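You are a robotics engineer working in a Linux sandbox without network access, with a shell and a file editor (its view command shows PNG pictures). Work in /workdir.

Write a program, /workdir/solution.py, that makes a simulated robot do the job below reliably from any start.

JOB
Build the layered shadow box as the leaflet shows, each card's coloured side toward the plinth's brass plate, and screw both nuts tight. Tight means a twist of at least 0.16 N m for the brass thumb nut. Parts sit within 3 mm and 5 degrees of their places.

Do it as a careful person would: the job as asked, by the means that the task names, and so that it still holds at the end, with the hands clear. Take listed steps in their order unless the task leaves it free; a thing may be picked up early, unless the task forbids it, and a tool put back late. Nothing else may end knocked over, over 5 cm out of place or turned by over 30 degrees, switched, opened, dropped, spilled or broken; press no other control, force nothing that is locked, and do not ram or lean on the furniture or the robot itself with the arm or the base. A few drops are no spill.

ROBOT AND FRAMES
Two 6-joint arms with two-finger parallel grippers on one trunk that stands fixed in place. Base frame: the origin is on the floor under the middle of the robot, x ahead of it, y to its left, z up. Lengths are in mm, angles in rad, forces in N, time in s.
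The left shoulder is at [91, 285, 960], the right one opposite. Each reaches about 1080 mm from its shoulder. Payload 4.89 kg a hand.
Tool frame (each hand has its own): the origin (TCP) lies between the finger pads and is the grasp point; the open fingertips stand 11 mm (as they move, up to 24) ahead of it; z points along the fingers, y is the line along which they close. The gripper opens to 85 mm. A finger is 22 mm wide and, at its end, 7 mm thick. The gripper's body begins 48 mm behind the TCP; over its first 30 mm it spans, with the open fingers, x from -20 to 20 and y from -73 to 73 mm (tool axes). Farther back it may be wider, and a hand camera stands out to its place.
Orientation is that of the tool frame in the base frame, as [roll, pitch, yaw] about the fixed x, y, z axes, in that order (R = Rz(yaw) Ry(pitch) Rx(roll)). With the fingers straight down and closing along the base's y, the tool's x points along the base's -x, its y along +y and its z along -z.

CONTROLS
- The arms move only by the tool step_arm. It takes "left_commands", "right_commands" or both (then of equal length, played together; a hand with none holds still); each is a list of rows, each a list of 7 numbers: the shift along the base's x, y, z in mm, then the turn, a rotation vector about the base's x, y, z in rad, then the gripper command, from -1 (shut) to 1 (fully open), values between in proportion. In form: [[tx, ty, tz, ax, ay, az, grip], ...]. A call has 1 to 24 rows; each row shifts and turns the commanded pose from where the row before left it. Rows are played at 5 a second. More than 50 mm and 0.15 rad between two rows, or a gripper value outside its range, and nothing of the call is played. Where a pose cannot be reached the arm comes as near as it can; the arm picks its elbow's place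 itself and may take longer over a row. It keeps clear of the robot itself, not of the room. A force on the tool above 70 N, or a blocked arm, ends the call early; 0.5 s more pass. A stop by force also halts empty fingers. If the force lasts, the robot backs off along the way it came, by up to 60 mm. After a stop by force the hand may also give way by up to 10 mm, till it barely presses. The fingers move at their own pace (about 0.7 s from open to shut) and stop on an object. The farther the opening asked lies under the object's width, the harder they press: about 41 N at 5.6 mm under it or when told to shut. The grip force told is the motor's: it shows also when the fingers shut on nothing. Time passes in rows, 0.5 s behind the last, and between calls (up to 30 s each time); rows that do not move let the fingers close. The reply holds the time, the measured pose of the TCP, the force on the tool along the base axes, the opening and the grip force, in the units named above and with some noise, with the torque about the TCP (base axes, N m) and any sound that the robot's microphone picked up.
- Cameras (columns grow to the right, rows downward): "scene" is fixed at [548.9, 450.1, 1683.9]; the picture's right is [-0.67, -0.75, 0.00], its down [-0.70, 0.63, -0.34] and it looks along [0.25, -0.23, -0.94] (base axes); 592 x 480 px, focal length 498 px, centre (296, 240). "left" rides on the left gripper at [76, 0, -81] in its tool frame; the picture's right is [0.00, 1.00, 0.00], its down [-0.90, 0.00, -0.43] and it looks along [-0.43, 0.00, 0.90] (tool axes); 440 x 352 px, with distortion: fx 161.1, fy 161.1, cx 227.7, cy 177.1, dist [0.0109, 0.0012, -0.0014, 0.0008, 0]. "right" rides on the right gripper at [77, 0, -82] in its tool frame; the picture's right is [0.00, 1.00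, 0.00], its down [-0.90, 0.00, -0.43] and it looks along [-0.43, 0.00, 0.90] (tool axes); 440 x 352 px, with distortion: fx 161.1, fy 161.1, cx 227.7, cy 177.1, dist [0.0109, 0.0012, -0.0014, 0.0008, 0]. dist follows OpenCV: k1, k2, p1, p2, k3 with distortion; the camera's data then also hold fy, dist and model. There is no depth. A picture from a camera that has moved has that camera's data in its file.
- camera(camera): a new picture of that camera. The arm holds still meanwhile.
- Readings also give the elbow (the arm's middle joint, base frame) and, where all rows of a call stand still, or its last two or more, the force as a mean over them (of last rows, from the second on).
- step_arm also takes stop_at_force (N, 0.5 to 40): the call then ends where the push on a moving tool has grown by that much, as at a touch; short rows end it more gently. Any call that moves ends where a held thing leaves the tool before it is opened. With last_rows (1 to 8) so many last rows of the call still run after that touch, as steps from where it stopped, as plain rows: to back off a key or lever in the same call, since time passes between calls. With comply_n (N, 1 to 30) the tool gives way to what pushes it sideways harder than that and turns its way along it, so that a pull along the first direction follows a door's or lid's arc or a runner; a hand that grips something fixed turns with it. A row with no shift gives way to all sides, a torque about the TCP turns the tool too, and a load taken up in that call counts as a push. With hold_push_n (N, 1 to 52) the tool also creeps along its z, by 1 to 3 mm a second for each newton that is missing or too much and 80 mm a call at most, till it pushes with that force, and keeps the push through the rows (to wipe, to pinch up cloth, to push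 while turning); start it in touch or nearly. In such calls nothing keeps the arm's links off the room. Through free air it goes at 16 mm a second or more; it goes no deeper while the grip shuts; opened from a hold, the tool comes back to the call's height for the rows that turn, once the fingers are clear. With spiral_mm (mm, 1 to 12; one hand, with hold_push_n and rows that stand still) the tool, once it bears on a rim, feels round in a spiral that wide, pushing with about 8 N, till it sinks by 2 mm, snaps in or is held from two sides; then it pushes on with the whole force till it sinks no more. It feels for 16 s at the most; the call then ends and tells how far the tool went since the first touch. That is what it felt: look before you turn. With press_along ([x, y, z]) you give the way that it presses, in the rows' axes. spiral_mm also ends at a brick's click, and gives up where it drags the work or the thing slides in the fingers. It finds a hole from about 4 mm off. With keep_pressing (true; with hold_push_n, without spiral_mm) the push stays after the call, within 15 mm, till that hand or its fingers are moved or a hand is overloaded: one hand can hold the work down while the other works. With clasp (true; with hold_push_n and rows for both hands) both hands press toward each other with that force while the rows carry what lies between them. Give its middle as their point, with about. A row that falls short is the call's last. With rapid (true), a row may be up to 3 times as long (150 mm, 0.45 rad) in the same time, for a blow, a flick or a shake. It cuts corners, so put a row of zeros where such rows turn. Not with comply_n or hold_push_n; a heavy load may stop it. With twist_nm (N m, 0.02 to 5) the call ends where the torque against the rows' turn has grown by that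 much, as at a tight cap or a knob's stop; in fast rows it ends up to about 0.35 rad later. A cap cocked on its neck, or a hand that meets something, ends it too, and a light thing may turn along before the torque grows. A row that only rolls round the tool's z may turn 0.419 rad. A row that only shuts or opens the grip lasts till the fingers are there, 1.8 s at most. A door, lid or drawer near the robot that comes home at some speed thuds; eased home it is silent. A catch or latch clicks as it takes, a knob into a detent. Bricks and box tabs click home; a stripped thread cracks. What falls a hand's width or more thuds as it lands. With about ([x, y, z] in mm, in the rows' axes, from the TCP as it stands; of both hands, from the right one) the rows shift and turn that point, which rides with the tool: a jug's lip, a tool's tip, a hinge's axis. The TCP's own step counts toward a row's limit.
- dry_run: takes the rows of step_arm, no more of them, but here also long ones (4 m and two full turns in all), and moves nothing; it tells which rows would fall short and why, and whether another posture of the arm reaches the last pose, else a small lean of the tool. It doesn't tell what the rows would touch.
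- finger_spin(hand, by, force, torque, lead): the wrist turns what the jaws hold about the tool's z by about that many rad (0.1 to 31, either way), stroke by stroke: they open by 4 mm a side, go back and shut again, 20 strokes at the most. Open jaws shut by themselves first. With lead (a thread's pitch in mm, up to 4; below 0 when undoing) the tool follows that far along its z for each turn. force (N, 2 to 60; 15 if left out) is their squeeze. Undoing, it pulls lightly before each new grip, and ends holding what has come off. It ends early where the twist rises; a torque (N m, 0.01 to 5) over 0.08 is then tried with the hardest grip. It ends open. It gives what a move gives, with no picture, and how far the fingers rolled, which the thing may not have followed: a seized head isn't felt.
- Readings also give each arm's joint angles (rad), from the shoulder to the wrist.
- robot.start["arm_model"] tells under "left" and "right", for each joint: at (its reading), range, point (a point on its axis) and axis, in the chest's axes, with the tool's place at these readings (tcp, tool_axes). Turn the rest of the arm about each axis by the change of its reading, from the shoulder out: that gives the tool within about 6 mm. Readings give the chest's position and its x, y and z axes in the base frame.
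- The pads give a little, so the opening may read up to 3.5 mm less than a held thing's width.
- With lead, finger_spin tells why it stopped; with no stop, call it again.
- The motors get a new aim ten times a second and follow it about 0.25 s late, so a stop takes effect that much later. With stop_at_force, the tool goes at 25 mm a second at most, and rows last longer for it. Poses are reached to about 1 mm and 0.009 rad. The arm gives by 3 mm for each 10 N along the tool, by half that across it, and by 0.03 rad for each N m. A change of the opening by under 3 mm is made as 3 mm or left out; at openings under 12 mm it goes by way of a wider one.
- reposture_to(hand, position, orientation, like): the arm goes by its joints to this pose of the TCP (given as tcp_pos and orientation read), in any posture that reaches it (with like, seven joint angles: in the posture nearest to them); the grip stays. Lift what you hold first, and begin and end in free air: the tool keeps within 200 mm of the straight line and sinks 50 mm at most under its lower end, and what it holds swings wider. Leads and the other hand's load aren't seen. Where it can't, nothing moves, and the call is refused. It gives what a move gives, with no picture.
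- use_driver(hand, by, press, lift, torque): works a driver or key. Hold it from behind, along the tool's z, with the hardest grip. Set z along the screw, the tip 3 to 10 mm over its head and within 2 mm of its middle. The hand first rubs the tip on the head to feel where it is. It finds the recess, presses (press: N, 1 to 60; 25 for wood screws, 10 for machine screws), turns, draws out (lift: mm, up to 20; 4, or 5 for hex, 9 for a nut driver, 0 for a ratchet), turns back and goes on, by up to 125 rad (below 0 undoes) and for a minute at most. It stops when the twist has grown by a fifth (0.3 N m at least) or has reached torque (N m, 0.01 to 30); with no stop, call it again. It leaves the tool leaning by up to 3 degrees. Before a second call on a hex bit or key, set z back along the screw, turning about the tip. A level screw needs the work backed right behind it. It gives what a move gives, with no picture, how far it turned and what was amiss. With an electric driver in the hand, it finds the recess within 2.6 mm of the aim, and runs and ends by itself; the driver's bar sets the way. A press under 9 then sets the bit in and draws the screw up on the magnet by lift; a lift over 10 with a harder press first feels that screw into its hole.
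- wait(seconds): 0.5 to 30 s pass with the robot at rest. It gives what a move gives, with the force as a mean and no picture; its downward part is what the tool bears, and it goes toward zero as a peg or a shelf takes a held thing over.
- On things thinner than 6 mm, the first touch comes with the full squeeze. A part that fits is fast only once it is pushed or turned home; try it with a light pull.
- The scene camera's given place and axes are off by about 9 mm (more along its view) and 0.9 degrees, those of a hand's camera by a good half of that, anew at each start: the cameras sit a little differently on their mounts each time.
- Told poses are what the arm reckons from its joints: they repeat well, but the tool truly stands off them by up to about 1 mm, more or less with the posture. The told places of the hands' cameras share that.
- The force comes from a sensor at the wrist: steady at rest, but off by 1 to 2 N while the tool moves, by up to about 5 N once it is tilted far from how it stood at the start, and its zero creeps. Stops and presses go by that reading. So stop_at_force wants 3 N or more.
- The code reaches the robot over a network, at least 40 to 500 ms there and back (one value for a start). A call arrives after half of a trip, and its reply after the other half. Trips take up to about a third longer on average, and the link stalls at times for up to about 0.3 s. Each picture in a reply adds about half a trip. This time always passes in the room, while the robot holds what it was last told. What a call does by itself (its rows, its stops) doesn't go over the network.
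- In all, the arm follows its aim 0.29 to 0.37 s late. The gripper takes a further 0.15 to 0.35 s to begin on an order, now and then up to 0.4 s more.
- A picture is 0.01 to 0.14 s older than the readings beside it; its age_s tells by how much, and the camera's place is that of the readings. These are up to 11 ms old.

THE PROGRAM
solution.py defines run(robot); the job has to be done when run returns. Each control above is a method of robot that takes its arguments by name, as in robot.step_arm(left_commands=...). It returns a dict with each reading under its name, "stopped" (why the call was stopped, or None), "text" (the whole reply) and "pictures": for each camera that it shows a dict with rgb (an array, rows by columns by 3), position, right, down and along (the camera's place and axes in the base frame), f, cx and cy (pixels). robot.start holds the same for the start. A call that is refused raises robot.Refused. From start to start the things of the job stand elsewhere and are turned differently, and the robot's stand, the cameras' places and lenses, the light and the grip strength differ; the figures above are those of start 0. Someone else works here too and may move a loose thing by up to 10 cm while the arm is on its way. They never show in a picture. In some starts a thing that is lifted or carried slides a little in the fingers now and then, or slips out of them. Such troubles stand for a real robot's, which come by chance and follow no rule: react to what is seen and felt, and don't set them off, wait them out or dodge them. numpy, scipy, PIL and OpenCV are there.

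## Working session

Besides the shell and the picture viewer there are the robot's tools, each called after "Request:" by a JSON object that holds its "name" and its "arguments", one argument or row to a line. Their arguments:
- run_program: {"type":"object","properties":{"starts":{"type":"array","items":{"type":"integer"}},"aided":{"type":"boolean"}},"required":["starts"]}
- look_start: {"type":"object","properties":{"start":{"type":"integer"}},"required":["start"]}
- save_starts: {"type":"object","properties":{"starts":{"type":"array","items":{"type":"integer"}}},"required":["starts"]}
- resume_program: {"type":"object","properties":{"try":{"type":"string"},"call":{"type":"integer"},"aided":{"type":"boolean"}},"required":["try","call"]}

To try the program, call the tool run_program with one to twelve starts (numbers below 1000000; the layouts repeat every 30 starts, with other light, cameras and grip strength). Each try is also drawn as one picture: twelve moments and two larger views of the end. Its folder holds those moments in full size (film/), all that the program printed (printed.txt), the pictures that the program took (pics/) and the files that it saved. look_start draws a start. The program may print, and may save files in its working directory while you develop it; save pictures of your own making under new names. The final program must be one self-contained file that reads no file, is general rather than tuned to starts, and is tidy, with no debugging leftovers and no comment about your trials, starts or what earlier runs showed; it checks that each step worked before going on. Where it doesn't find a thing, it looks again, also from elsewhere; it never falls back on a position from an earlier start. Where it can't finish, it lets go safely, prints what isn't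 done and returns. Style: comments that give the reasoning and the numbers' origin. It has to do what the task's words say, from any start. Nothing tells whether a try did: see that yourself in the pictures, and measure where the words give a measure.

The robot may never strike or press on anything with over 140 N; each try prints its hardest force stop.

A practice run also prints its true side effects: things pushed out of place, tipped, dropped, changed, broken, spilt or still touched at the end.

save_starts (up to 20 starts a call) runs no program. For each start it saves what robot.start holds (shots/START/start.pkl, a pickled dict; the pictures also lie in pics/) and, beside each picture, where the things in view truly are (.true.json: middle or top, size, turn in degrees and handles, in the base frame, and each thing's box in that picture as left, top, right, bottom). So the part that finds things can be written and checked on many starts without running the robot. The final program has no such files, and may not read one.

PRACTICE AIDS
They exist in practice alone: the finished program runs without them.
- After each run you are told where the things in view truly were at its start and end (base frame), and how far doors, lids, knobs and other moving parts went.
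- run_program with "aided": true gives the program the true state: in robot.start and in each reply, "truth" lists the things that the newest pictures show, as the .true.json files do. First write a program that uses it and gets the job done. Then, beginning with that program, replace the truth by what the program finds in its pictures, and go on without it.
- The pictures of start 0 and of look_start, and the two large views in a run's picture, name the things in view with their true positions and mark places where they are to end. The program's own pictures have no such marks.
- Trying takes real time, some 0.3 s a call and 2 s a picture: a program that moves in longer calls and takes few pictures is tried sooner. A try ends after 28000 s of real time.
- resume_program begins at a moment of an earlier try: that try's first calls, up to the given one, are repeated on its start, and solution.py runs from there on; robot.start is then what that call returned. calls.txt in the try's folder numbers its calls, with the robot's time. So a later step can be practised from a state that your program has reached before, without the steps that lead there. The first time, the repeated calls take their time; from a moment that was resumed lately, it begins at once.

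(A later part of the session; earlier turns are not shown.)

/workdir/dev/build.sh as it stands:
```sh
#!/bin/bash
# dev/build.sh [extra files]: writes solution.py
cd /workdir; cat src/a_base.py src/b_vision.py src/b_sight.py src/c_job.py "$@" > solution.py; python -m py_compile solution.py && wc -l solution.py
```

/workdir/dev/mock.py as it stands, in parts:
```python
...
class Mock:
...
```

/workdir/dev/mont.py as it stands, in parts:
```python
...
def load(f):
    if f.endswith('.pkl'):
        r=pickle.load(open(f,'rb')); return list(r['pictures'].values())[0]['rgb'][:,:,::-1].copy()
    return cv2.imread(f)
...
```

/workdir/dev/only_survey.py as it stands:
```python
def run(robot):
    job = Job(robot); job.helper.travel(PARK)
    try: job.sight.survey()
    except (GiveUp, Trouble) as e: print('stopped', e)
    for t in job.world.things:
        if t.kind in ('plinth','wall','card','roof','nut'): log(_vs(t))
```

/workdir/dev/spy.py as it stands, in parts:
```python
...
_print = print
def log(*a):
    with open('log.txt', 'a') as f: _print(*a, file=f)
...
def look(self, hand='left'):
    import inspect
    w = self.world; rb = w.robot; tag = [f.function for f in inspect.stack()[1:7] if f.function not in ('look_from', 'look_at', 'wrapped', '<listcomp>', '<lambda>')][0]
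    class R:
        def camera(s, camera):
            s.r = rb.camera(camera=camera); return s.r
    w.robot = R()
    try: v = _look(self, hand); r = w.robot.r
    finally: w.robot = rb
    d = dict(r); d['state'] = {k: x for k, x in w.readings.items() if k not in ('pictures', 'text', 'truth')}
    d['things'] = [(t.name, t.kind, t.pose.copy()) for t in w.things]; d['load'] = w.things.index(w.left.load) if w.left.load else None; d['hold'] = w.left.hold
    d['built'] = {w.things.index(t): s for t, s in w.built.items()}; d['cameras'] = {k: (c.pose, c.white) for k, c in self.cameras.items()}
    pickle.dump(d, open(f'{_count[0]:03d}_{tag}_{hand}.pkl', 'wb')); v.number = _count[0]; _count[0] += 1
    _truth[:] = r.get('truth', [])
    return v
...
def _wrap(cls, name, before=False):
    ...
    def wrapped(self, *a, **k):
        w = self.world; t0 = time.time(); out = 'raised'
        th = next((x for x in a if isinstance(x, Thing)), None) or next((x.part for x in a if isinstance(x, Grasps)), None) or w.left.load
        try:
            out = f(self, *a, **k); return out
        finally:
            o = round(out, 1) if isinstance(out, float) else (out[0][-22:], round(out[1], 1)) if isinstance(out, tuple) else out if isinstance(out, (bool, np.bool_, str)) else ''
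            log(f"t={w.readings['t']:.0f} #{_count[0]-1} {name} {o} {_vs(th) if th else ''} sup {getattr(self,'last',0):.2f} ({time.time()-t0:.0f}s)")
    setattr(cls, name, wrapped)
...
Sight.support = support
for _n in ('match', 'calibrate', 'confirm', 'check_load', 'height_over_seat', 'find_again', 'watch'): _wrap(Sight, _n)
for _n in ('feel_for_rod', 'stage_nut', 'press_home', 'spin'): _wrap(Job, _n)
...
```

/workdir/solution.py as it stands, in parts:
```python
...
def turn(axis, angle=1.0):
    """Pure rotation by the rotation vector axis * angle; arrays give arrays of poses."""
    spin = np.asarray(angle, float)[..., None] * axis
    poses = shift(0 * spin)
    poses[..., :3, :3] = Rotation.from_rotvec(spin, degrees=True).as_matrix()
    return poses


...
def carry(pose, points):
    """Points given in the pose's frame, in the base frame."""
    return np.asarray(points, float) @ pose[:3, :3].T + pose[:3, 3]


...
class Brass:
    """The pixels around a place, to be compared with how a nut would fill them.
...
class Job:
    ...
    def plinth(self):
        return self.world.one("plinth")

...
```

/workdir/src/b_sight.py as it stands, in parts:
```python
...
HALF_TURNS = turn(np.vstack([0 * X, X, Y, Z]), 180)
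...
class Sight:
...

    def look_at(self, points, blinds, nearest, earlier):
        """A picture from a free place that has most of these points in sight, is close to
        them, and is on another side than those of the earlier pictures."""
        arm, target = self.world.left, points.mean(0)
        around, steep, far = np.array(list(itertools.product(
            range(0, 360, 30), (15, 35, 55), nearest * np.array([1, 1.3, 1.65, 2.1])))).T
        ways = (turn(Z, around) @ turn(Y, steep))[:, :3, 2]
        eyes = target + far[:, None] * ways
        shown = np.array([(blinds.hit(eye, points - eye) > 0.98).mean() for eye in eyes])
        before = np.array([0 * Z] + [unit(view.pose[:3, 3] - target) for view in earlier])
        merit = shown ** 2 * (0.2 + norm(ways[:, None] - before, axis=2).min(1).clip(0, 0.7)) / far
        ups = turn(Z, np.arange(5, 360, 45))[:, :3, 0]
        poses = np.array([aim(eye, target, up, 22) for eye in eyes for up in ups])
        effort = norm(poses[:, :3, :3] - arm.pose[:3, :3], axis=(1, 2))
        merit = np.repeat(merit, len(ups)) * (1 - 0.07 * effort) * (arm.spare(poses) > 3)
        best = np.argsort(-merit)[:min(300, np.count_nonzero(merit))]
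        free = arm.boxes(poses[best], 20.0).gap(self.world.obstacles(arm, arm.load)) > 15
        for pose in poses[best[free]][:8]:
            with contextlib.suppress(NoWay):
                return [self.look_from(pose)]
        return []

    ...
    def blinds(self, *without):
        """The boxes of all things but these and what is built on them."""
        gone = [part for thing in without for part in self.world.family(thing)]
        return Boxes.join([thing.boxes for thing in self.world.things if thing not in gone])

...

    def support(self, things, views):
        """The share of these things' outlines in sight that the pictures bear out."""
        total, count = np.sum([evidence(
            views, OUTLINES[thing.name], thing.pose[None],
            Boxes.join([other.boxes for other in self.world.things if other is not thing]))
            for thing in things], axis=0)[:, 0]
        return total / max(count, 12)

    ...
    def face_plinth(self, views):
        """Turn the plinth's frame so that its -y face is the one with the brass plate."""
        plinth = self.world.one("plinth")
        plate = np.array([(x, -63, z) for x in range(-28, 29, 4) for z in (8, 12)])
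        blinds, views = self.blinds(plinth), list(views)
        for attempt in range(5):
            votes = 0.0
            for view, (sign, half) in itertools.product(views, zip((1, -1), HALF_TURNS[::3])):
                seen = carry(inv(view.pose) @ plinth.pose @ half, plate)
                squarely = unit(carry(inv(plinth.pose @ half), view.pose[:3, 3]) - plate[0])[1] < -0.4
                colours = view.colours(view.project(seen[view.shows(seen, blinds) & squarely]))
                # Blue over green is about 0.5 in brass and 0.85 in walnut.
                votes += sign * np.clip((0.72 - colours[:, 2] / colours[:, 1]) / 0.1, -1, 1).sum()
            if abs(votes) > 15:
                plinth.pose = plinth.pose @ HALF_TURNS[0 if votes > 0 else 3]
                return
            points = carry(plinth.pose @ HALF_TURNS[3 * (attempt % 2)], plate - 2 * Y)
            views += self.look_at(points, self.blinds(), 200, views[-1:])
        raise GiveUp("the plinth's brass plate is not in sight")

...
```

View /tmp/p1.png

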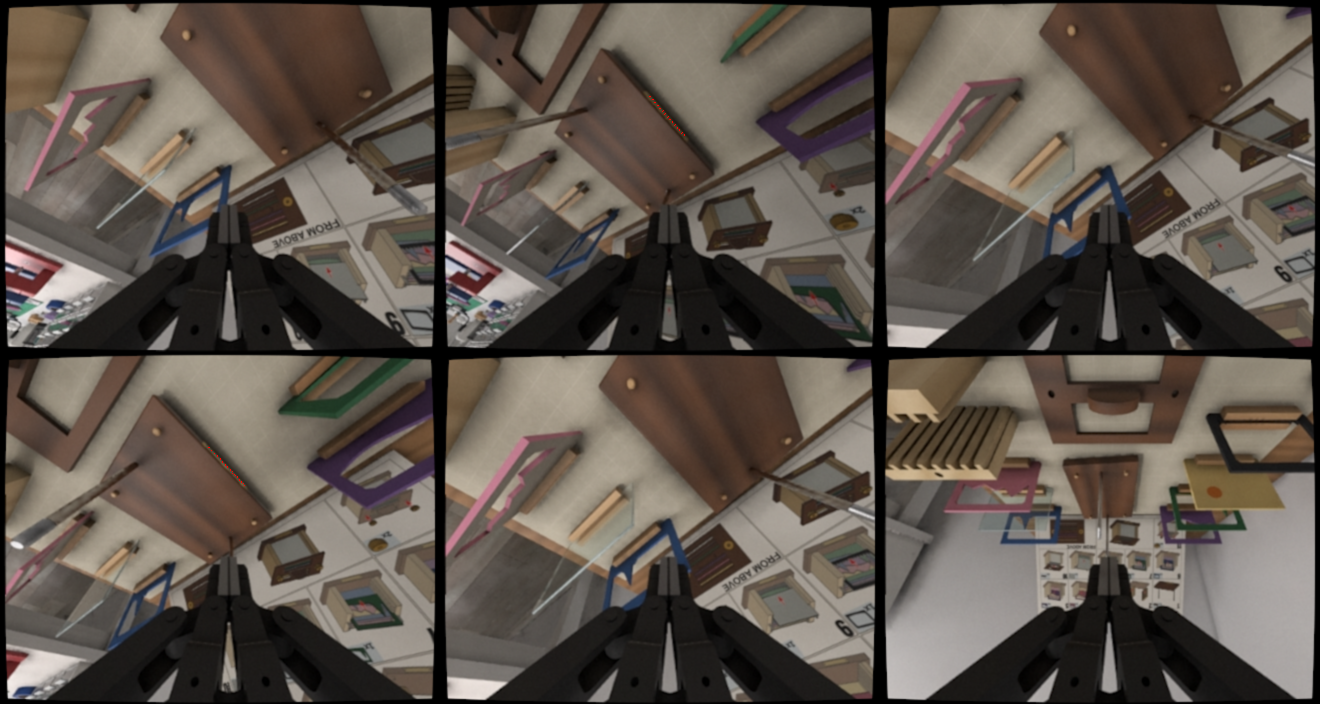

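```bash
cd /workdir; python - <<'E'
p='src/b_sight.py'; s=open(p).read()
s=s.replace('''    def look_at(self, points, blinds, nearest, earlier):
        """A picture from a free place that has most of these points in sight, is close to
        them, and is on another side than those of the earlier pictures."""''','''    def look_at(self, points, blinds, nearest, earlier, front=None):
        """A picture from a free place that has most of these points in sight, is close to
        them, and is on another side than the earlier pictures. Points on a face have a front."""''')
s=s.replace('''        ups = turn(Z, np.arange(5, 360, 45))[:, :3, 0]
''','''        if front is not None:
            merit *= (ways @ front).clip(0, 0.7) ** 3
        ups = turn(Z, np.arange(5, 360, 45))[:, :3, 0]
''')
s=s.replace('''            points = carry(plinth.pose @ HALF_TURNS[3 * (attempt % 2)], plate - 2 * Y)
            views += self.look_at(points, self.blinds(), 200, views[-1:])''','''            side = plinth.pose @ HALF_TURNS[3 * (attempt % 2)]
            views += self.look_at(carry(side, plate - 2 * Y), self.blinds(), 200, views[-2:], -side[:3, 1])''')
open(p,'w').write(s)
p='dev/spy.py'; s=open(p).read()
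s=s.replace("sup {getattr(self,'last',0):.2f} (","sup {getattr(self,'last',0):.2f} {np.round(np.hstack(self.__dict__.pop('dbg')),2).tolist() if 'dbg' in self.__dict__ else ''} (")
s=s.replace("def support(self, things, views):","_bs = Brass.support\ndef bs(self, pose):\n    _S[0].last = _bs(self, pose); return _S[0].last\nBrass.support = bs\n_S = [None]\ndef support(self, things, views):")
s=s.replace("    import inspect\n","    import inspect\n    _S[0] = self\n")
s=s.replace("for _n in ('match', 'calibrate',","for _n in ('match', 'has_rival', 'calibrate',")
s+='''
def _guard(f):
    def run(robot):
        try: f(robot)
        except Exception as e:
            import traceback; log(traceback.format_exc()); _print('CRASH', repr(e)[:100])
    return run
run = _guard(run)
'''
open(p,'w').write(s)
p='dev/only_survey.py'; s=open(p).read()
s+='run = _guard(run)\n'
open(p,'w').write(s)
E
cat > dev/smoke.py <<'E'
"""runs solution.py against the kinematic mock, handing out saved pictures in order (only shows crashes)"""
import sys,os,glob,pickle,tempfile
sys.path.insert(0,'/workdir/dev'); from mock import Mock
files=sorted(glob.glob(sys.argv[1]+'/*.pkl')); files=[os.path.abspath(f) for f in files]; os.chdir(tempfile.mkdtemp())
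m=Mock(0,{})
def camera(camera):
    d=pickle.load(open(files.pop(0) if len(files)>1 else files[0],'rb')); d['pictures']={camera:list(d['pictures'].values())[0]}; return d
m.camera=camera
g={}; exec(open('/workdir/solution.py').read(),g); g['run'](m); os.system('cut -c1-220 log.txt | tail -%s'%(sys.argv[2] if len(sys.argv)>2 else 12))
E
dev/build.sh dev/spy.py dev/only_survey.py; timeout 500 python dev/smoke.py runs/013_start61 24
```

```text
2128 solution.py
t=100 #40 match False nut [826.3 520.9 747.5] yaw 0.0 tilt 0.0 | err [  1.3 139.9  -8.5] yaw 149.0 tilt 0 sup 0.00 [0.0, 0.0, 0.0, 0.0, 40.0] (0s)
t=104 #41 match True nut [825.7 520.  753.9] yaw -166.1 tilt 112.9 | err [  0.7 139.   -2.1] yaw 149.0 tilt 0 sup 0.81 [156.94, 0.81, 166.05, 0.81, 112.85] (1s)
t=110 #43 match False nut [825.7 520.  747.5] yaw 0.0 tilt 0.0 | err [  0.7 139.   -8.5] yaw 149.0 tilt 0 sup 0.00 [0.0, 0.0, 0.0, 0.0, 40.0] (0s)
t=112 #44 match True nut [826.5 522.2 752.2] yaw -121.0 tilt 91.9 | err [  1.5 141.2  -3.8] yaw 149.0 tilt 0 sup 0.78 [156.59, 0.81, 161.51, 0.78, 91.92] (1s)
t=116 #46 match False nut [826.5 522.2 747.5] yaw 0.0 tilt 0.0 | err [  1.5 141.2  -8.5] yaw 149.0 tilt 0 sup 0.00 [0.0, 0.0, 0.0, 0.0, 40.0] (0s)
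t=116 #46 match True nut [827.4 523.8 752. ] yaw -129.3 tilt 67.8 | err [  2.4 142.8  -4. ] yaw 149.0 tilt 0 sup 0.80 [157.14, 0.8, 161.14, 0.8, 67.81] (1s)
t=119 #48 match False nut [827.4 523.8 747.5] yaw 0.0 tilt 0.0 | err [  2.4 142.8  -8.5] yaw 149.0 tilt 0 sup 0.00 [0.0, 0.0, 0.0, 0.0, 40.0] (0s)
t=123 #49 match True nut [827.4 523.9 752.1] yaw -98.2 tilt 68.8 | err [  2.4 142.9  -3.9] yaw 149.0 tilt 0 sup 0.81 [157.12, 0.81, 161.32, 0.81, 68.77] (1s)
t=129 #51 match False nut [827.4 523.9 747.5] yaw 0.0 tilt 0.0 | err [  2.4 142.9  -8.5] yaw 149.0 tilt 0 sup 0.00 [0.0, 0.0, 0.0, 0.0, 40.0] (0s)
t=129 #51 match True nut [826.2 519.6 753.9] yaw -89.4 tilt 113.1 | err [  1.2 138.6  -2.1] yaw 149.0 tilt 0 sup 0.82 [157.03, 0.81, 167.1, 0.82, 113.11] (1s)
t=132 #53 match False nut [826.2 519.6 751.5] yaw 0.0 tilt 0.0 | err [  1.2 138.6  -4.5] yaw 149.0 tilt 0 sup 0.00 [0.0, 0.0, 0.0, 0.0, 40.0] (0s)
PRINT stopped the nut is nowhere to be seen
yellow card [789.3 436.8 799. ] yaw -90.1 tilt 0.0 | err [-0.7 -0.2  0. ] yaw -90.0 tilt 0
pink card [793.5  73.6 799. ] yaw -90.1 tilt 0.0 | err [-1.5  0.6  0. ] yaw -90.0 tilt 0
purple card [929.3 436.5 799. ] yaw -90.1 tilt 0.0 | err [-0.7 -0.5  0. ] yaw -90.0 tilt 0
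blue card [928.5  73.4 799. ] yaw -90.1 tilt 0.0 | err [-1.5  0.4  0. ] yaw -90.0 tilt 0
green card [859.3 436.9 799. ] yaw -90.1 tilt 0.0 | err [-0.7 -0.1  0. ] yaw -90.0 tilt 0
black card [719.3 436.7 799. ] yaw -90.1 tilt 0.0 | err [-0.7 -0.3  0. ] yaw -90.0 tilt 0
clear pane [860.5  73.5 799. ] yaw -90.1 tilt 0.0 | err [-1.5  0.5  0. ] yaw -90.0 tilt 0
roof [693.3 255.2 768. ] yaw 90.0 tilt 0.0 | err [-0.7  0.2  0. ] yaw -90.0 tilt 0
plinth [854.4 255.1 819.5] yaw -90.0 tilt 0.0 | err [-0.6  0.1 -0.5] yaw -90.0 tilt 0
wall [658.4  73.1 799.5] yaw 0.1 tilt 0.0 | err [-195.6 -114.9  -19.5] yaw 90.0 tilt 0
wall [718.2  73.  799.5] yaw 180.0 tilt 0.0 | err [-135.8 -115.   -19.5] yaw 90.0 tilt 0
nut [824.7 380.2 756.5] yaw 2.7 tilt 0.0 | err [-0.3 -0.8  0.5] yaw 149.0 tilt 0
stopped the nut is nowhere to be seen
```

```bash
cd /workdir; dev/build.sh dev/spy.py
```

```text
2121 solution.py
```

Request:
{"name": "run_program", "arguments": {
  "starts": [91,93,108,98,111,97],
  "aided": true
}}

```text
start 91: the program ran to its end; ended at 591 s after 159 calls; force stops 0; side effects: none; picture: runs/015_start91/film.png
truly, at the start (base frame, mm): weighted plinth middle [855.0, 255.0, 820.0], turned -90.0 degrees; grooved side wall middle [719.0, 73.0, 799.0], turned 180.0 degrees; grooved side wall middle [659.0, 73.0, 799.0], turned 0.0 degrees; yellow sky card middle [790.0, 437.0, 799.0], turned -90.0 degrees; pink mountain card middle [795.0, 73.0, 799.0], turned -90.0 degrees; purple hill card middle [930.0, 437.0, 799.0], turned -90.0 degrees; blue sail card middle [930.0, 73.0, 799.0], turned -90.0 degrees; green tree card middle [860.0, 437.0, 799.0], turned -90.0 degrees; black grass card middle [720.0, 437.0, 799.0], turned -90.0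 degrees; clear pane middle [862.0, 73.0, 799.0], turned -90.0 degrees; crested roof middle [694.0, 255.0, 768.0], turned -90.0 degrees; brass thumb nut middle [828.0, 525.0, 752.0], turned 175.0 degrees; brass thumb nut middle [825.0, 381.0, 756.0], turned 149.0 degrees; cream project board middle [790.0, 255.0, 754.0], turned -90.0 degrees
truly, at the end (base frame, mm): weighted plinth middle [884.0, 213.0, 820.0], turned -119.0 degrees; grooved side wall middle [761.0, 82.0, 803.0], turned 173.0 degrees; grooved side wall middle [917.0, 272.0, 819.0], turned -120.0 degrees; yellow sky card middle [790.0, 437.0, 799.0], turned -90.0 degrees; pink mountain card middle [799.0, 73.0, 799.0], turned -90.0 degrees; purple hill card middle [930.0, 437.0, 799.0], turned -90.0 degrees; blue sail card middle [934.0, 69.0, 799.0], turned -90.0 degrees; green tree card middle [860.0, 437.0, 799.0], turned -90.0 degrees; black grass card middle [720.0, 437.0, 799.0], turned -90.0 degrees; clear pane middle [862.0, 62.0, 799.0], turned -89.0 degrees; crested roof middle [694.0, 255.0, 768.0], turned -90.0 degrees; brass thumb nut middle [828.0, 525.0, 752.0], turned 175.0 degrees; brass thumb nut middle [825.0, 381.0, 756.0], turned 149.0 degrees; cream project board middle [790.0, 255.0, 754.0], turned -90.0 degrees
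Trying again, because the wall does not slide down its rod.
Trying again, because the wall does not slide down its rod.
Trying again, because the wall does not come to rest over its place.
Trying again, because the wall does not slide down its rod.
Trying again, because the wall does not slide down its rod.
Stopped, because the plinth is nowhere to be seen. Not fitted: wall, yellow card, pink card, purple card, blue card, green card, black card, clear pane, roof, nut, nut.

start 93: the program ran to its end; ended at 552 s after 241 calls; force stops 0; side effects: none; picture: runs/015_start93/film.png
truly, at the start (base frame, mm): weighted plinth middle [855.0, 255.0, 820.0], turned -90.0 degrees; grooved side wall middle [719.0, 73.0, 799.0], turned 180.0 degrees; grooved side wall middle [659.0, 73.0, 799.0], turned 0.0 degrees; yellow sky card middle [790.0, 437.0, 799.0], turned -90.0 degrees; pink mountain card middle [795.0, 73.0, 799.0], turned -90.0 degrees; purple hill card middle [930.0, 437.0, 799.0], turned -90.0 degrees; blue sail card middle [930.0, 73.0, 799.0], turned -90.0 degrees; green tree card middle [860.0, 437.0, 799.0], turned -90.0 degrees; black grass card middle [720.0, 437.0, 799.0], turned -90.0 degrees; clear pane middle [862.0, 73.0, 799.0], turned -90.0 degrees; crested roof middle [694.0, 255.0, 768.0], turned -90.0 degrees; brass thumb nut middle [601.0, 322.0, 749.0], turned 92.0 degrees; brass thumb nut middle [655.0, 559.0, 747.0], turned -111.0 degrees
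truly, at the end (base frame, mm): weighted plinth middle [923.0, 261.0, 820.0], turned -140.0 degrees; grooved side wall middle [872.0, 217.0, 821.0], turned 40.0 degrees; grooved side wall middle [975.0, 303.0, 818.0], turned -140.0 degrees; yellow sky card middle [951.0, 228.0, 818.0], turned -140.0 degrees; pink mountain card middle [942.0, 238.0, 818.0], turned -140.0 degrees; purple hill card middle [933.0, 249.0, 819.0], turned -140.0 degrees; blue sail card middle [924.0, 260.0, 819.0], turned -140.0 degrees; green tree card middle [915.0, 271.0, 820.0], turned -140.0 degrees; black grass card middle [906.0, 281.0, 820.0], turned -140.0 degrees; clear pane middle [897.0, 292.0, 821.0], turned -140.0 degrees; crested roof middle [694.0, 238.0, 768.0], turned -90.0 degrees; brass thumb nut middle [601.0, 322.0, 749.0], turned 92.0 degrees; cream project board middle [791.0, 255.0, 754.0], turned -90.0 degrees
Stopped, because the plinth is nowhere to be seen. Not fitted: roof, nut, nut.

start 108: the program ran to its end; ended at 1066 s after 377 calls; force stops 0; side effects: none; picture: runs/015_start108/film.png
truly, at the start (base frame, mm): weighted plinth middle [870.0, 242.0, 820.0], turned -176.0 degrees; grooved side wall middle [719.0, 73.0, 799.0], turned 180.0 degrees; grooved side wall middle [659.0, 73.0, 799.0], turned 0.0 degrees; yellow sky card middle [790.0, 437.0, 799.0], turned -90.0 degrees; pink mountain card middle [795.0, 73.0, 799.0], turned -90.0 degrees; purple hill card middle [930.0, 437.0, 799.0], turned -90.0 degrees; blue sail card middle [930.0, 73.0, 799.0], turned -90.0 degrees; green tree card middle [860.0, 437.0, 799.0], turned -90.0 degrees; black grass card middle [720.0, 437.0, 799.0], turned -90.0 degrees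; clear pane middle [862.0, 73.0, 799.0], turned -90.0 degrees; crested roof middle [694.0, 255.0, 768.0], turned -90.0 degrees; brass thumb nut middle [626.0, 524.0, 752.0], turned 1.0 degrees; brass thumb nut middle [678.0, 480.0, 756.0], turned -142.0 degrees
truly, at the end (base frame, mm): weighted plinth middle [861.0, 253.0, 820.0], turned -89.0 degrees; grooved side wall middle [860.0, 320.0, 819.0], turned -89.0 degrees; grooved side wall middle [862.0, 186.0, 819.0], turned 91.0 degrees; yellow sky card middle [903.0, 255.0, 819.0], turned -89.0 degrees; pink mountain card middle [889.0, 254.0, 819.0], turned -89.0 degrees; purple hill card middle [875.0, 254.0, 819.0], turned -89.0 degrees; blue sail card middle [861.0, 253.0, 819.0], turned -89.0 degrees; green tree card middle [847.0, 254.0, 819.0], turned -89.0 degrees; black grass card middle [833.0, 253.0, 819.0], turned -89.0 degrees; clear pane middle [819.0, 252.0, 819.0], turned -89.0 degrees; crested roof middle [861.0, 254.0, 889.0], turned 91.0 degrees; brass thumb nut middle [860.0, 323.0, 885.0], turned -94.0 degrees; brass thumb nut middle [863.0, 183.0, 885.0], turned -45.0 degrees; cream project board middle [790.0, 255.0, 754.0], turned -90.0 degrees
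Trying again, because the nut does not come to rest over its place.
The shadow box is built and both nuts are tight.

start 98: the program ran to its end; ended at 431 s after 190 calls; force stops 0; side effects: none; picture: runs/015_start98/film.png
truly, at the start (base frame, mm): weighted plinth middle [855.0, 305.0, 820.0], turned -90.0 degrees; grooved side wall middle [719.0, 123.0, 799.0], turned 180.0 degrees; grooved side wall middle [659.0, 123.0, 799.0], turned 0.0 degrees; yellow sky card middle [790.0, 487.0, 799.0], turned -90.0 degrees; pink mountain card middle [795.0, 123.0, 799.0], turned -90.0 degrees; purple hill card middle [930.0, 487.0, 799.0], turned -90.0 degrees; blue sail card middle [930.0, 123.0, 799.0], turned -90.0 degrees; green tree card middle [860.0, 487.0, 799.0], turned -90.0 degrees; black grass card middle [720.0, 487.0, 799.0], turned -90.0 degrees; clear pane middle [862.0, 123.0, 799.0], turned -90.0 degrees; crested roof middle [694.0, 305.0, 768.0], turned -90.0 degrees; brass thumb nut middle [753.0, 538.0, 756.0], turned 154.0 degrees; brass thumb nut middle [601.0, 396.0, 750.0], turned 165.0 degrees
truly, at the end (base frame, mm): weighted plinth middle [887.0, 305.0, 820.0], turned -76.0 degrees; grooved side wall middle [879.0, 255.0, 819.0], turned -64.0 degrees; grooved side wall middle [871.0, 370.0, 819.0], turned -76.0 degrees; yellow sky card middle [863.0, 320.0, 883.0], turned -56.0 degrees; pink mountain card middle [795.0, 123.0, 799.0], turned -90.0 degrees; purple hill card middle [930.0, 487.0, 799.0], turned -90.0 degrees; blue sail card middle [930.0, 123.0, 799.0], turned -90.0 degrees; green tree card middle [860.0, 487.0, 799.0], turned -90.0 degrees; black grass card middle [720.0, 487.0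, 799.0], turned -90.0 degrees; clear pane middle [862.0, 123.0, 799.0], turned -90.0 degrees; crested roof middle [694.0, 305.0, 768.0], turned -90.0 degrees; brass thumb nut middle [753.0, 538.0, 756.0], turned 154.0 degrees; brass thumb nut middle [600.0, 396.0, 750.0], turned 165.0 degrees; cream project board middle [790.0, 305.0, 754.0], turned -90.0 degrees
Trying again, because the wall is not where it was.
Trying again, because the yellow card slipped out of the fingers.
Trying again, because the fingers closed to 0.0 mm on the yellow card.
Trying again, because the fingers closed to 0.0 mm on the yellow card.
Trying again, because the fingers closed to 0.0 mm on the yellow card.
Trying again, because the fingers closed to 0.0 mm on the yellow card.
Trying again, because the fingers closed to 0.0 mm on the yellow card.
Stopped, because six attempts with the yellow card have failed. Not fitted: yellow card, pink card, purple card, blue card, green card, black card, clear pane, roof, nut, nut.

start 111: the program ran to its end; ended at 517 s after 194 calls; force stops 0; side effects: none; picture: runs/015_start111/film.png
truly, at the start (base frame, mm): weighted plinth middle [855.0, 255.0, 820.0], turned -90.0 degrees; grooved side wall middle [719.0, 73.0, 799.0], turned 180.0 degrees; grooved side wall middle [659.0, 73.0, 799.0], turned 0.0 degrees; yellow sky card middle [790.0, 437.0, 799.0], turned -90.0 degrees; pink mountain card middle [795.0, 73.0, 799.0], turned -90.0 degrees; purple hill card middle [930.0, 437.0, 799.0], turned -90.0 degrees; blue sail card middle [930.0, 73.0, 799.0], turned -90.0 degrees; green tree card middle [860.0, 437.0, 799.0], turned -90.0 degrees; black grass card middle [720.0, 437.0, 799.0], turned -90.0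 degrees; clear pane middle [862.0, 73.0, 799.0], turned -90.0 degrees; crested roof middle [694.0, 255.0, 768.0], turned -90.0 degrees; brass thumb nut middle [957.0, 411.0, 756.0], turned 178.0 degrees; brass thumb nut middle [690.0, 378.0, 756.0], turned -4.0 degrees
truly, at the end (base frame, mm): weighted plinth middle [889.0, 279.0, 820.0], turned -60.0 degrees; grooved side wall middle [900.0, 234.0, 819.0], turned -46.0 degrees; grooved side wall middle [855.0, 336.0, 819.0], turned -60.0 degrees; yellow sky card middle [893.0, 287.0, 822.0], turned 134.0 degrees; pink mountain card middle [795.0, 73.0, 799.0], turned -90.0 degrees; purple hill card middle [930.0, 437.0, 799.0], turned -90.0 degrees; blue sail card middle [930.0, 73.0, 799.0], turned -90.0 degrees; green tree card middle [860.0, 437.0, 799.0], turned -90.0 degrees; black grass card middle [720.0, 437.0, 799.0], turned -90.0 degrees; clear pane middle [862.0, 73.0, 799.0], turned -90.0 degrees; crested roof middle [694.0, 255.0, 768.0], turned -90.0 degrees; brass thumb nut middle [957.0, 411.0, 756.0], turned 178.0 degrees; brass thumb nut middle [690.0, 378.0, 756.0], turned -4.0 degrees; cream project board middle [790.0, 255.0, 754.0], turned -90.0 degrees
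Trying again, because the wall does not slide down its rod.
Trying again, because the yellow card slipped out of the fingers.
Trying again, because the fingers met something on their way to the yellow card.
Trying again, because the fingers closed to 0.0 mm on the yellow card.
Trying again, because the fingers closed to 0.0 mm on the yellow card.
Trying again, because the fingers closed to 0.0 mm on the yellow card.
Trying again, because the fingers met something on their way to the yellow card.
Stopped, because six attempts with the yellow card have failed. Not fitted: yellow card, pink card, purple card, blue card, green card, black card, clear pane, roof, nut, nut.

start 97: the program ran to its end; ended at 186 s after 70 calls; force stops 0; side effects: none; picture: runs/015_start97/film.png
truly, at the start (base frame, mm): weighted plinth middle [855.0, 255.0, 820.0], turned -90.0 degrees; grooved side wall middle [719.0, 73.0, 799.0], turned 180.0 degrees; grooved side wall middle [659.0, 73.0, 799.0], turned 0.0 degrees; yellow sky card middle [790.0, 437.0, 799.0], turned -90.0 degrees; pink mountain card middle [795.0, 73.0, 799.0], turned -90.0 degrees; purple hill card middle [930.0, 437.0, 799.0], turned -90.0 degrees; blue sail card middle [930.0, 73.0, 799.0], turned -90.0 degrees; green tree card middle [860.0, 437.0, 799.0], turned -90.0 degrees; black grass card middle [720.0, 437.0, 799.0], turned -90.0 degrees; clear pane middle [862.0, 73.0, 799.0], turned -90.0 degrees; crested roof middle [694.0, 255.0, 768.0], turned -90.0 degrees; brass thumb nut middle [647.0, 523.0, 747.0], turned 152.0 degrees; brass thumb nut middle [894.0, 442.0, 756.0], turned 12.0 degrees
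truly, at the end (base frame, mm): weighted plinth middle [856.0, 255.0, 820.0], turned -90.0 degrees; grooved side wall middle [758.0, 54.0, 803.0], turned -171.0 degrees; grooved side wall middle [856.0, 322.0, 819.0], turned -91.0 degrees; yellow sky card middle [790.0, 437.0, 799.0], turned -90.0 degrees; pink mountain card middle [799.0, 73.0, 799.0], turned -90.0 degrees; purple hill card middle [930.0, 437.0, 799.0], turned -90.0 degrees; blue sail card middle [930.0, 73.0, 799.0], turned -90.0 degrees; green tree card middle [860.0, 437.0, 799.0], turned -90.0 degrees; black grass card middle [720.0, 437.0, 799.0], turned -90.0 degrees; clear pane middle [862.0, 73.0, 799.0], turned -90.0 degrees; crested roof middle [694.0, 255.0, 768.0], turned -90.0 degrees; brass thumb nut middle [894.0, 442.0, 756.0], turned 12.0 degrees; cream project board middle [790.0, 255.0, 754.0], turned -90.0 degrees
Trying again, because the wall slipped out of the fingers.
Stopped, because the wall cannot be reached. Not fitted: wall, yellow card, pink card, purple card, blue card, green card, black card, clear pane, roof, nut, nut.
```

```bash
cd /workdir; f(){ grep -v "has_rival False" runs/015_start$1/log.txt | sed -E 's/ +/ /g; s/the push on the tool had grown by/push/' | cut -c1-${3:-175} | sed -n "$2"; }; f 91 8,45p; echo; f 93 '/clear pane/,$p' | head -20
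```

```text
t=24 #5 match True nut [824.4 380.9 756.5] yaw 0.2 tilt 0.0 | err [-0.6 -0.1 0.5] yaw 149.0 tilt 0 sup 0.87 [365.13, 0.87, 363.44, 0.87, 1.0] (5s)
t=62 #7 match True nut [824.9 380.7 756.5] yaw 0.0 tilt 0.0 | err [-0.1 -0.3 0.5] yaw 149.0 tilt 0 sup 0.90 [593.58, 0.91, 589.71, 0.9, 0.63] (1s)
t=62 #7 match True nut [826.2 520. 754. ] yaw -95.5 tilt 114.9 | err [-1.8 -5. 2. ] yaw 175.0 tilt 90 sup 0.82 [132.57, 0.79, 160.01, 0.82, 114.87] (3s)
t=79 #9 match True nut [827.8 523.8 752.3] yaw -70.2 tilt 92.6 | err [-0.2 -1.2 0.3] yaw 175.0 tilt 90 sup 0.88 [349.2, 0.85, 431.35, 0.88, 92.62] (1s)
t=99 #10 confirm True wall [658.6 73.8 799.5] yaw -0.1 tilt 0.0 | err [-0.4 0.8 0.5] yaw 0.0 tilt 0 sup 0.86 (1s)
t=113 #11 check_load wall [854.3 323.1 955.7] yaw -89.9 tilt 0.4 | err [0.3 0.1 0.7] yaw -90.0 tilt 0 sup 0.47 (1s)
t=128 #12 height_over_seat -0.3 wall [855.1 322.6 819.5] yaw -90.2 tilt 0.0 | err [0.1 0.6 0.5] yaw -90.0 tilt 0 sup 0.33 (1s)
t=133 #13 confirm True wall [723.9 73. 799.5] yaw -2.0 tilt 0.0 | err [4.9 0. 0.5] yaw 180.0 tilt 0 sup 0.36 (1s)
t=148 #14 check_load wall [854.8 188.2 956.3] yaw 89.6 tilt 0.3 | err [-0.2 0.2 -0.7] yaw -90.0 tilt 0 sup 0.39 (1s)
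 t=152.5 stopped: stopped in row 6 (left hand): the force on the tool changed by as much as was asked; the c tcp [853.9 187.5 986.3]
t=170 #14 feel_for_rod wall [854.3 187.8 940.3] yaw 89.5 tilt 0.4 | err [ -0.7 -0.2 -16.7] yaw -90.0 tilt 0 sup 0.00 (60s)
 t=171.0 stopped: stopped in row 3 (left hand): the force on the tool changed by as much as was asked; the c tcp [853.9 187.1 986.2]
t=188 #14 feel_for_rod wall [854.1 187. 940.2] yaw 89.9 tilt 0.4 | err [ -0.9 -1. -16.8] yaw -90.0 tilt 0 sup 0.00 (59s)
 t=189.4 stopped: stopped in row 3 (left hand): the force on the tool changed by as much as was asked; the c tcp [853.3 186.7 985.9]
 t=201.4 stopped: stopped in row 3 (left hand): it sank and bears again, or is held from two sides; the comm tcp [854.6 192.1 969.9]
t=201 #14 feel_for_rod wall [853.9 192.3 924. ] yaw 89.9 tilt 0.9 | err [ -1.1 4.3 -33. ] yaw -90.0 tilt 0 sup 0.00 (38s)
 t=202.6 stopped: stopped in row 3 (left hand): the force on the tool changed by as much as was asked; the c tcp [854.3 192.1 969.9]
 t=210.8 stopped: stopped in row 3 (left hand): it sank and bears again, or is held from two sides; the comm tcp [855.8 194. 914. ]
t=211 #14 feel_for_rod wall [854. 194.2 868.2] yaw 89.9 tilt 2.3 | err [ -1. 6.2 -88.8] yaw -90.0 tilt 0 sup 0.00 (17s)
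PRINT Trying again, because the wall does not slide down its rod.
t=214 #15 check_load wall [855. 188.3 957.1] yaw 89.9 tilt 0.4 | err [ 1. 0.3 -0.9] yaw -90.0 tilt 1 sup 0.40 (2s)
t=215 #16 check_load wall [857.4 184.8 955.6] yaw 88.4 tilt 0.1 | err [ 1.4 -0.2 -1.4] yaw -91.0 tilt 1 sup 0.37 (1s)
t=216 #17 check_load wall [856.4 182.9 956.9] yaw 85.7 tilt 0.3 | err [ 1.4 -0.1 -1.1] yaw -94.0 tilt 1 sup 0.37 (1s)
 t=223.1 stopped: stopped in row 6 (left hand): the force on the tool changed by as much as was asked; the c tcp [854.5 183.1 985.8]
t=240 #17 feel_for_rod wall [855.7 182.8 939.4] yaw 84.9 tilt 0.3 | err [ 0.7 -0.2 -18.6] yaw -94.0 tilt 1 sup 0.00 (60s)
 t=241.5 stopped: stopped in row 3 (left hand): the force on the tool changed by as much as was asked; the c tcp [854.7 182. 985.5]
 t=253.9 stopped: stopped in row 3 (left hand): it sank and bears again, or is held from two sides; the comm tcp [857.2 186.7 969.7]
t=254 #17 feel_for_rod wall [857.7 187.5 923.6] yaw 84.9 tilt 0.9 | err [ 2.7 4.5 -34.4] yaw -94.0 tilt 1 sup 0.00 (38s)
 t=255.1 stopped: stopped in row 3 (left hand): the force on the tool changed by as much as was asked; the c tcp [857.1 186.6 969.7]
 t=263.4 stopped: stopped in row 3 (left hand): it sank and bears again, or is held from two sides; the comm tcp [858.2 187.2 914.4]
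t=263 #17 feel_for_rod wall [857.7 188.1 868.3] yaw 84.9 tilt 2.1 | err [ 2.7 5.1 -89.7] yaw -94.0 tilt 1 sup 0.00 (19s)
 t=264.5 stopped: stopped in row 3 (left hand): the force on the tool changed by as much as was asked; the c tcp [858.2 187.2 914.3]
 t=274.3 stopped: stopped in row 3 (left hand): it sank and bears again, or is held from two sides; the comm tcp [854.2 188.8 908.6]
t=274 #17 feel_for_rod wall [853.9 189.5 862.5] yaw 86.0 tilt 1.8 | err [ -1.1 6.5 -95.5] yaw -94.0 tilt 1 sup 0.00 (36s)
PRINT Trying again, because the wall does not slide down its rod.
t=277 #18 has_rival True plinth [860.8 247. 819.5] yaw -94.8 tilt 0.0 | err [-14.2 10. -0.5] yaw -106.0 tilt 0 sup 0.37 (0s)
t=282 #20 match True plinth [874.3 237.1 819.5] yaw -106.8 tilt 0.0 | err [-0.7 0.1 -0.5] yaw -106.0 tilt 0 sup 0.60 (1s)
t=296 #22 match True plinth [874.4 236.5 819.5] yaw -106.5 tilt 0.0 | err [-0.6 -0.5 -0.5] yaw -106.0 tilt 0 sup 0.65 (1s)

t=354 #47 confirm True clear pane [862.8 74. 799. ] yaw -90.0 tilt 0.2 | err [ 0.8 1. -0. ] yaw -90.0 tilt 0 sup 0.68 (1s)
t=368 #49 check_load clear pane [813. 257.7 935.9] yaw -90.1 tilt 0.3 | err [ 0. 0.7 -0.1] yaw -90.0 tilt 0 sup 0.53 (3s)
t=382 #51 height_over_seat 0.7 clear pane [813.4 257.8 819. ] yaw -90.7 tilt 0.0 | err [ 0.4 0.8 -0. ] yaw -91.0 tilt 0 sup 0.36 (3s)
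t=401 #52 confirm True roof [694.9 256.1 768. ] yaw 90.0 tilt 0.0 | err [ 0.9 1.1 -0. ] yaw -90.0 tilt 0 sup 0.82 (1s)
t=421 #53 has_rival True plinth [855.2 258.7 819.5] yaw -90.4 tilt 0.0 | err [ 1.2 3.7 -0.5] yaw -91.0 tilt 0 sup 0.46 (0s)
t=429 #55 match False plinth [884.7 241.8 819.5] yaw -4.5 tilt 0.0 | err [ 23.7 -13.2 -5.5] yaw -90.0 tilt 6 sup 0.15 (2s)
t=449 #56 match False plinth [759.4 284.5 819.5] yaw -127.5 tilt 0.0 | err [-102.6 24.5 -0.5] yaw -88.0 tilt 0 sup 0.13 (2s)
t=459 #57 match False plinth [806.5 347.9 819.5] yaw -14.0 tilt 0.0 | err [-69.5 77.9 -0.5] yaw -101.0 tilt 0 sup 0.07 (3s)
t=468 #58 match False plinth [792.4 292. 819.5] yaw -39.4 tilt 0.0 | err [-131.6 31. -1.5] yaw -140.0 tilt 3 sup 0.10 (4s)
t=468 #58 match False plinth [768.8 297.9 819.5] yaw -127.7 tilt 0.0 | err [-155.2 36.9 -1.5] yaw -140.0 tilt 3 sup 0.12 (4s)
t=486 #59 match False plinth [938.7 448.5 819.5] yaw -5.6 tilt 0.0 | err [ 15.7 188.5 -0.5] yaw -140.0 tilt 2 sup 0.15 (4s)
t=486 #59 match False plinth [757.6 287.1 819.5] yaw -129.2 tilt 0.0 | err [-165.4 27.1 -0.5] yaw -140.0 tilt 2 sup 0.14 (4s)
t=486 #59 match False plinth [934.3 432. 819.5] yaw -6.8 tilt 0.0 | err [ 11.3 172. -0.5] yaw -140.0 tilt 2 sup 0.16 (4s)
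t=512 #60 match False plinth [934.2 440.4 819.5] yaw 179.7 tilt 0.0 | err [ 11.2 180.4 -0.5] yaw -140.0 tilt 2 sup 0.16 (5s)
t=523 #61 match False plinth [930.5 442.1 819.5] yaw -169.6 tilt 0.0 | err [ 7.5 182.1 -0.5] yaw -140.0 tilt 2 sup 0.14 (6s)
t=536 #62 find_again raised plinth [855.2 258.7 819.5] yaw -90.4 tilt 0.0 | err [-67.8 -1.3 -0.5] yaw -140.0 tilt 2 sup 0.14 (317s)
t=536 #62 check_load raised roof [824.3 355.1 994.8] yaw -65.5 tilt 52.9 | err [ 4.3 0.1 -1.2] yaw 134.0 tilt 43 sup 0.14 (318s)
PRINT Stopped, because the plinth is nowhere to be seen. Not fitted: roof, nut, nut.
 t=544.6 stopped: stopped in row 3 (left hand): the force on the tool changed by as much as was asked; the c tcp [694.8 255. 819.6]
```

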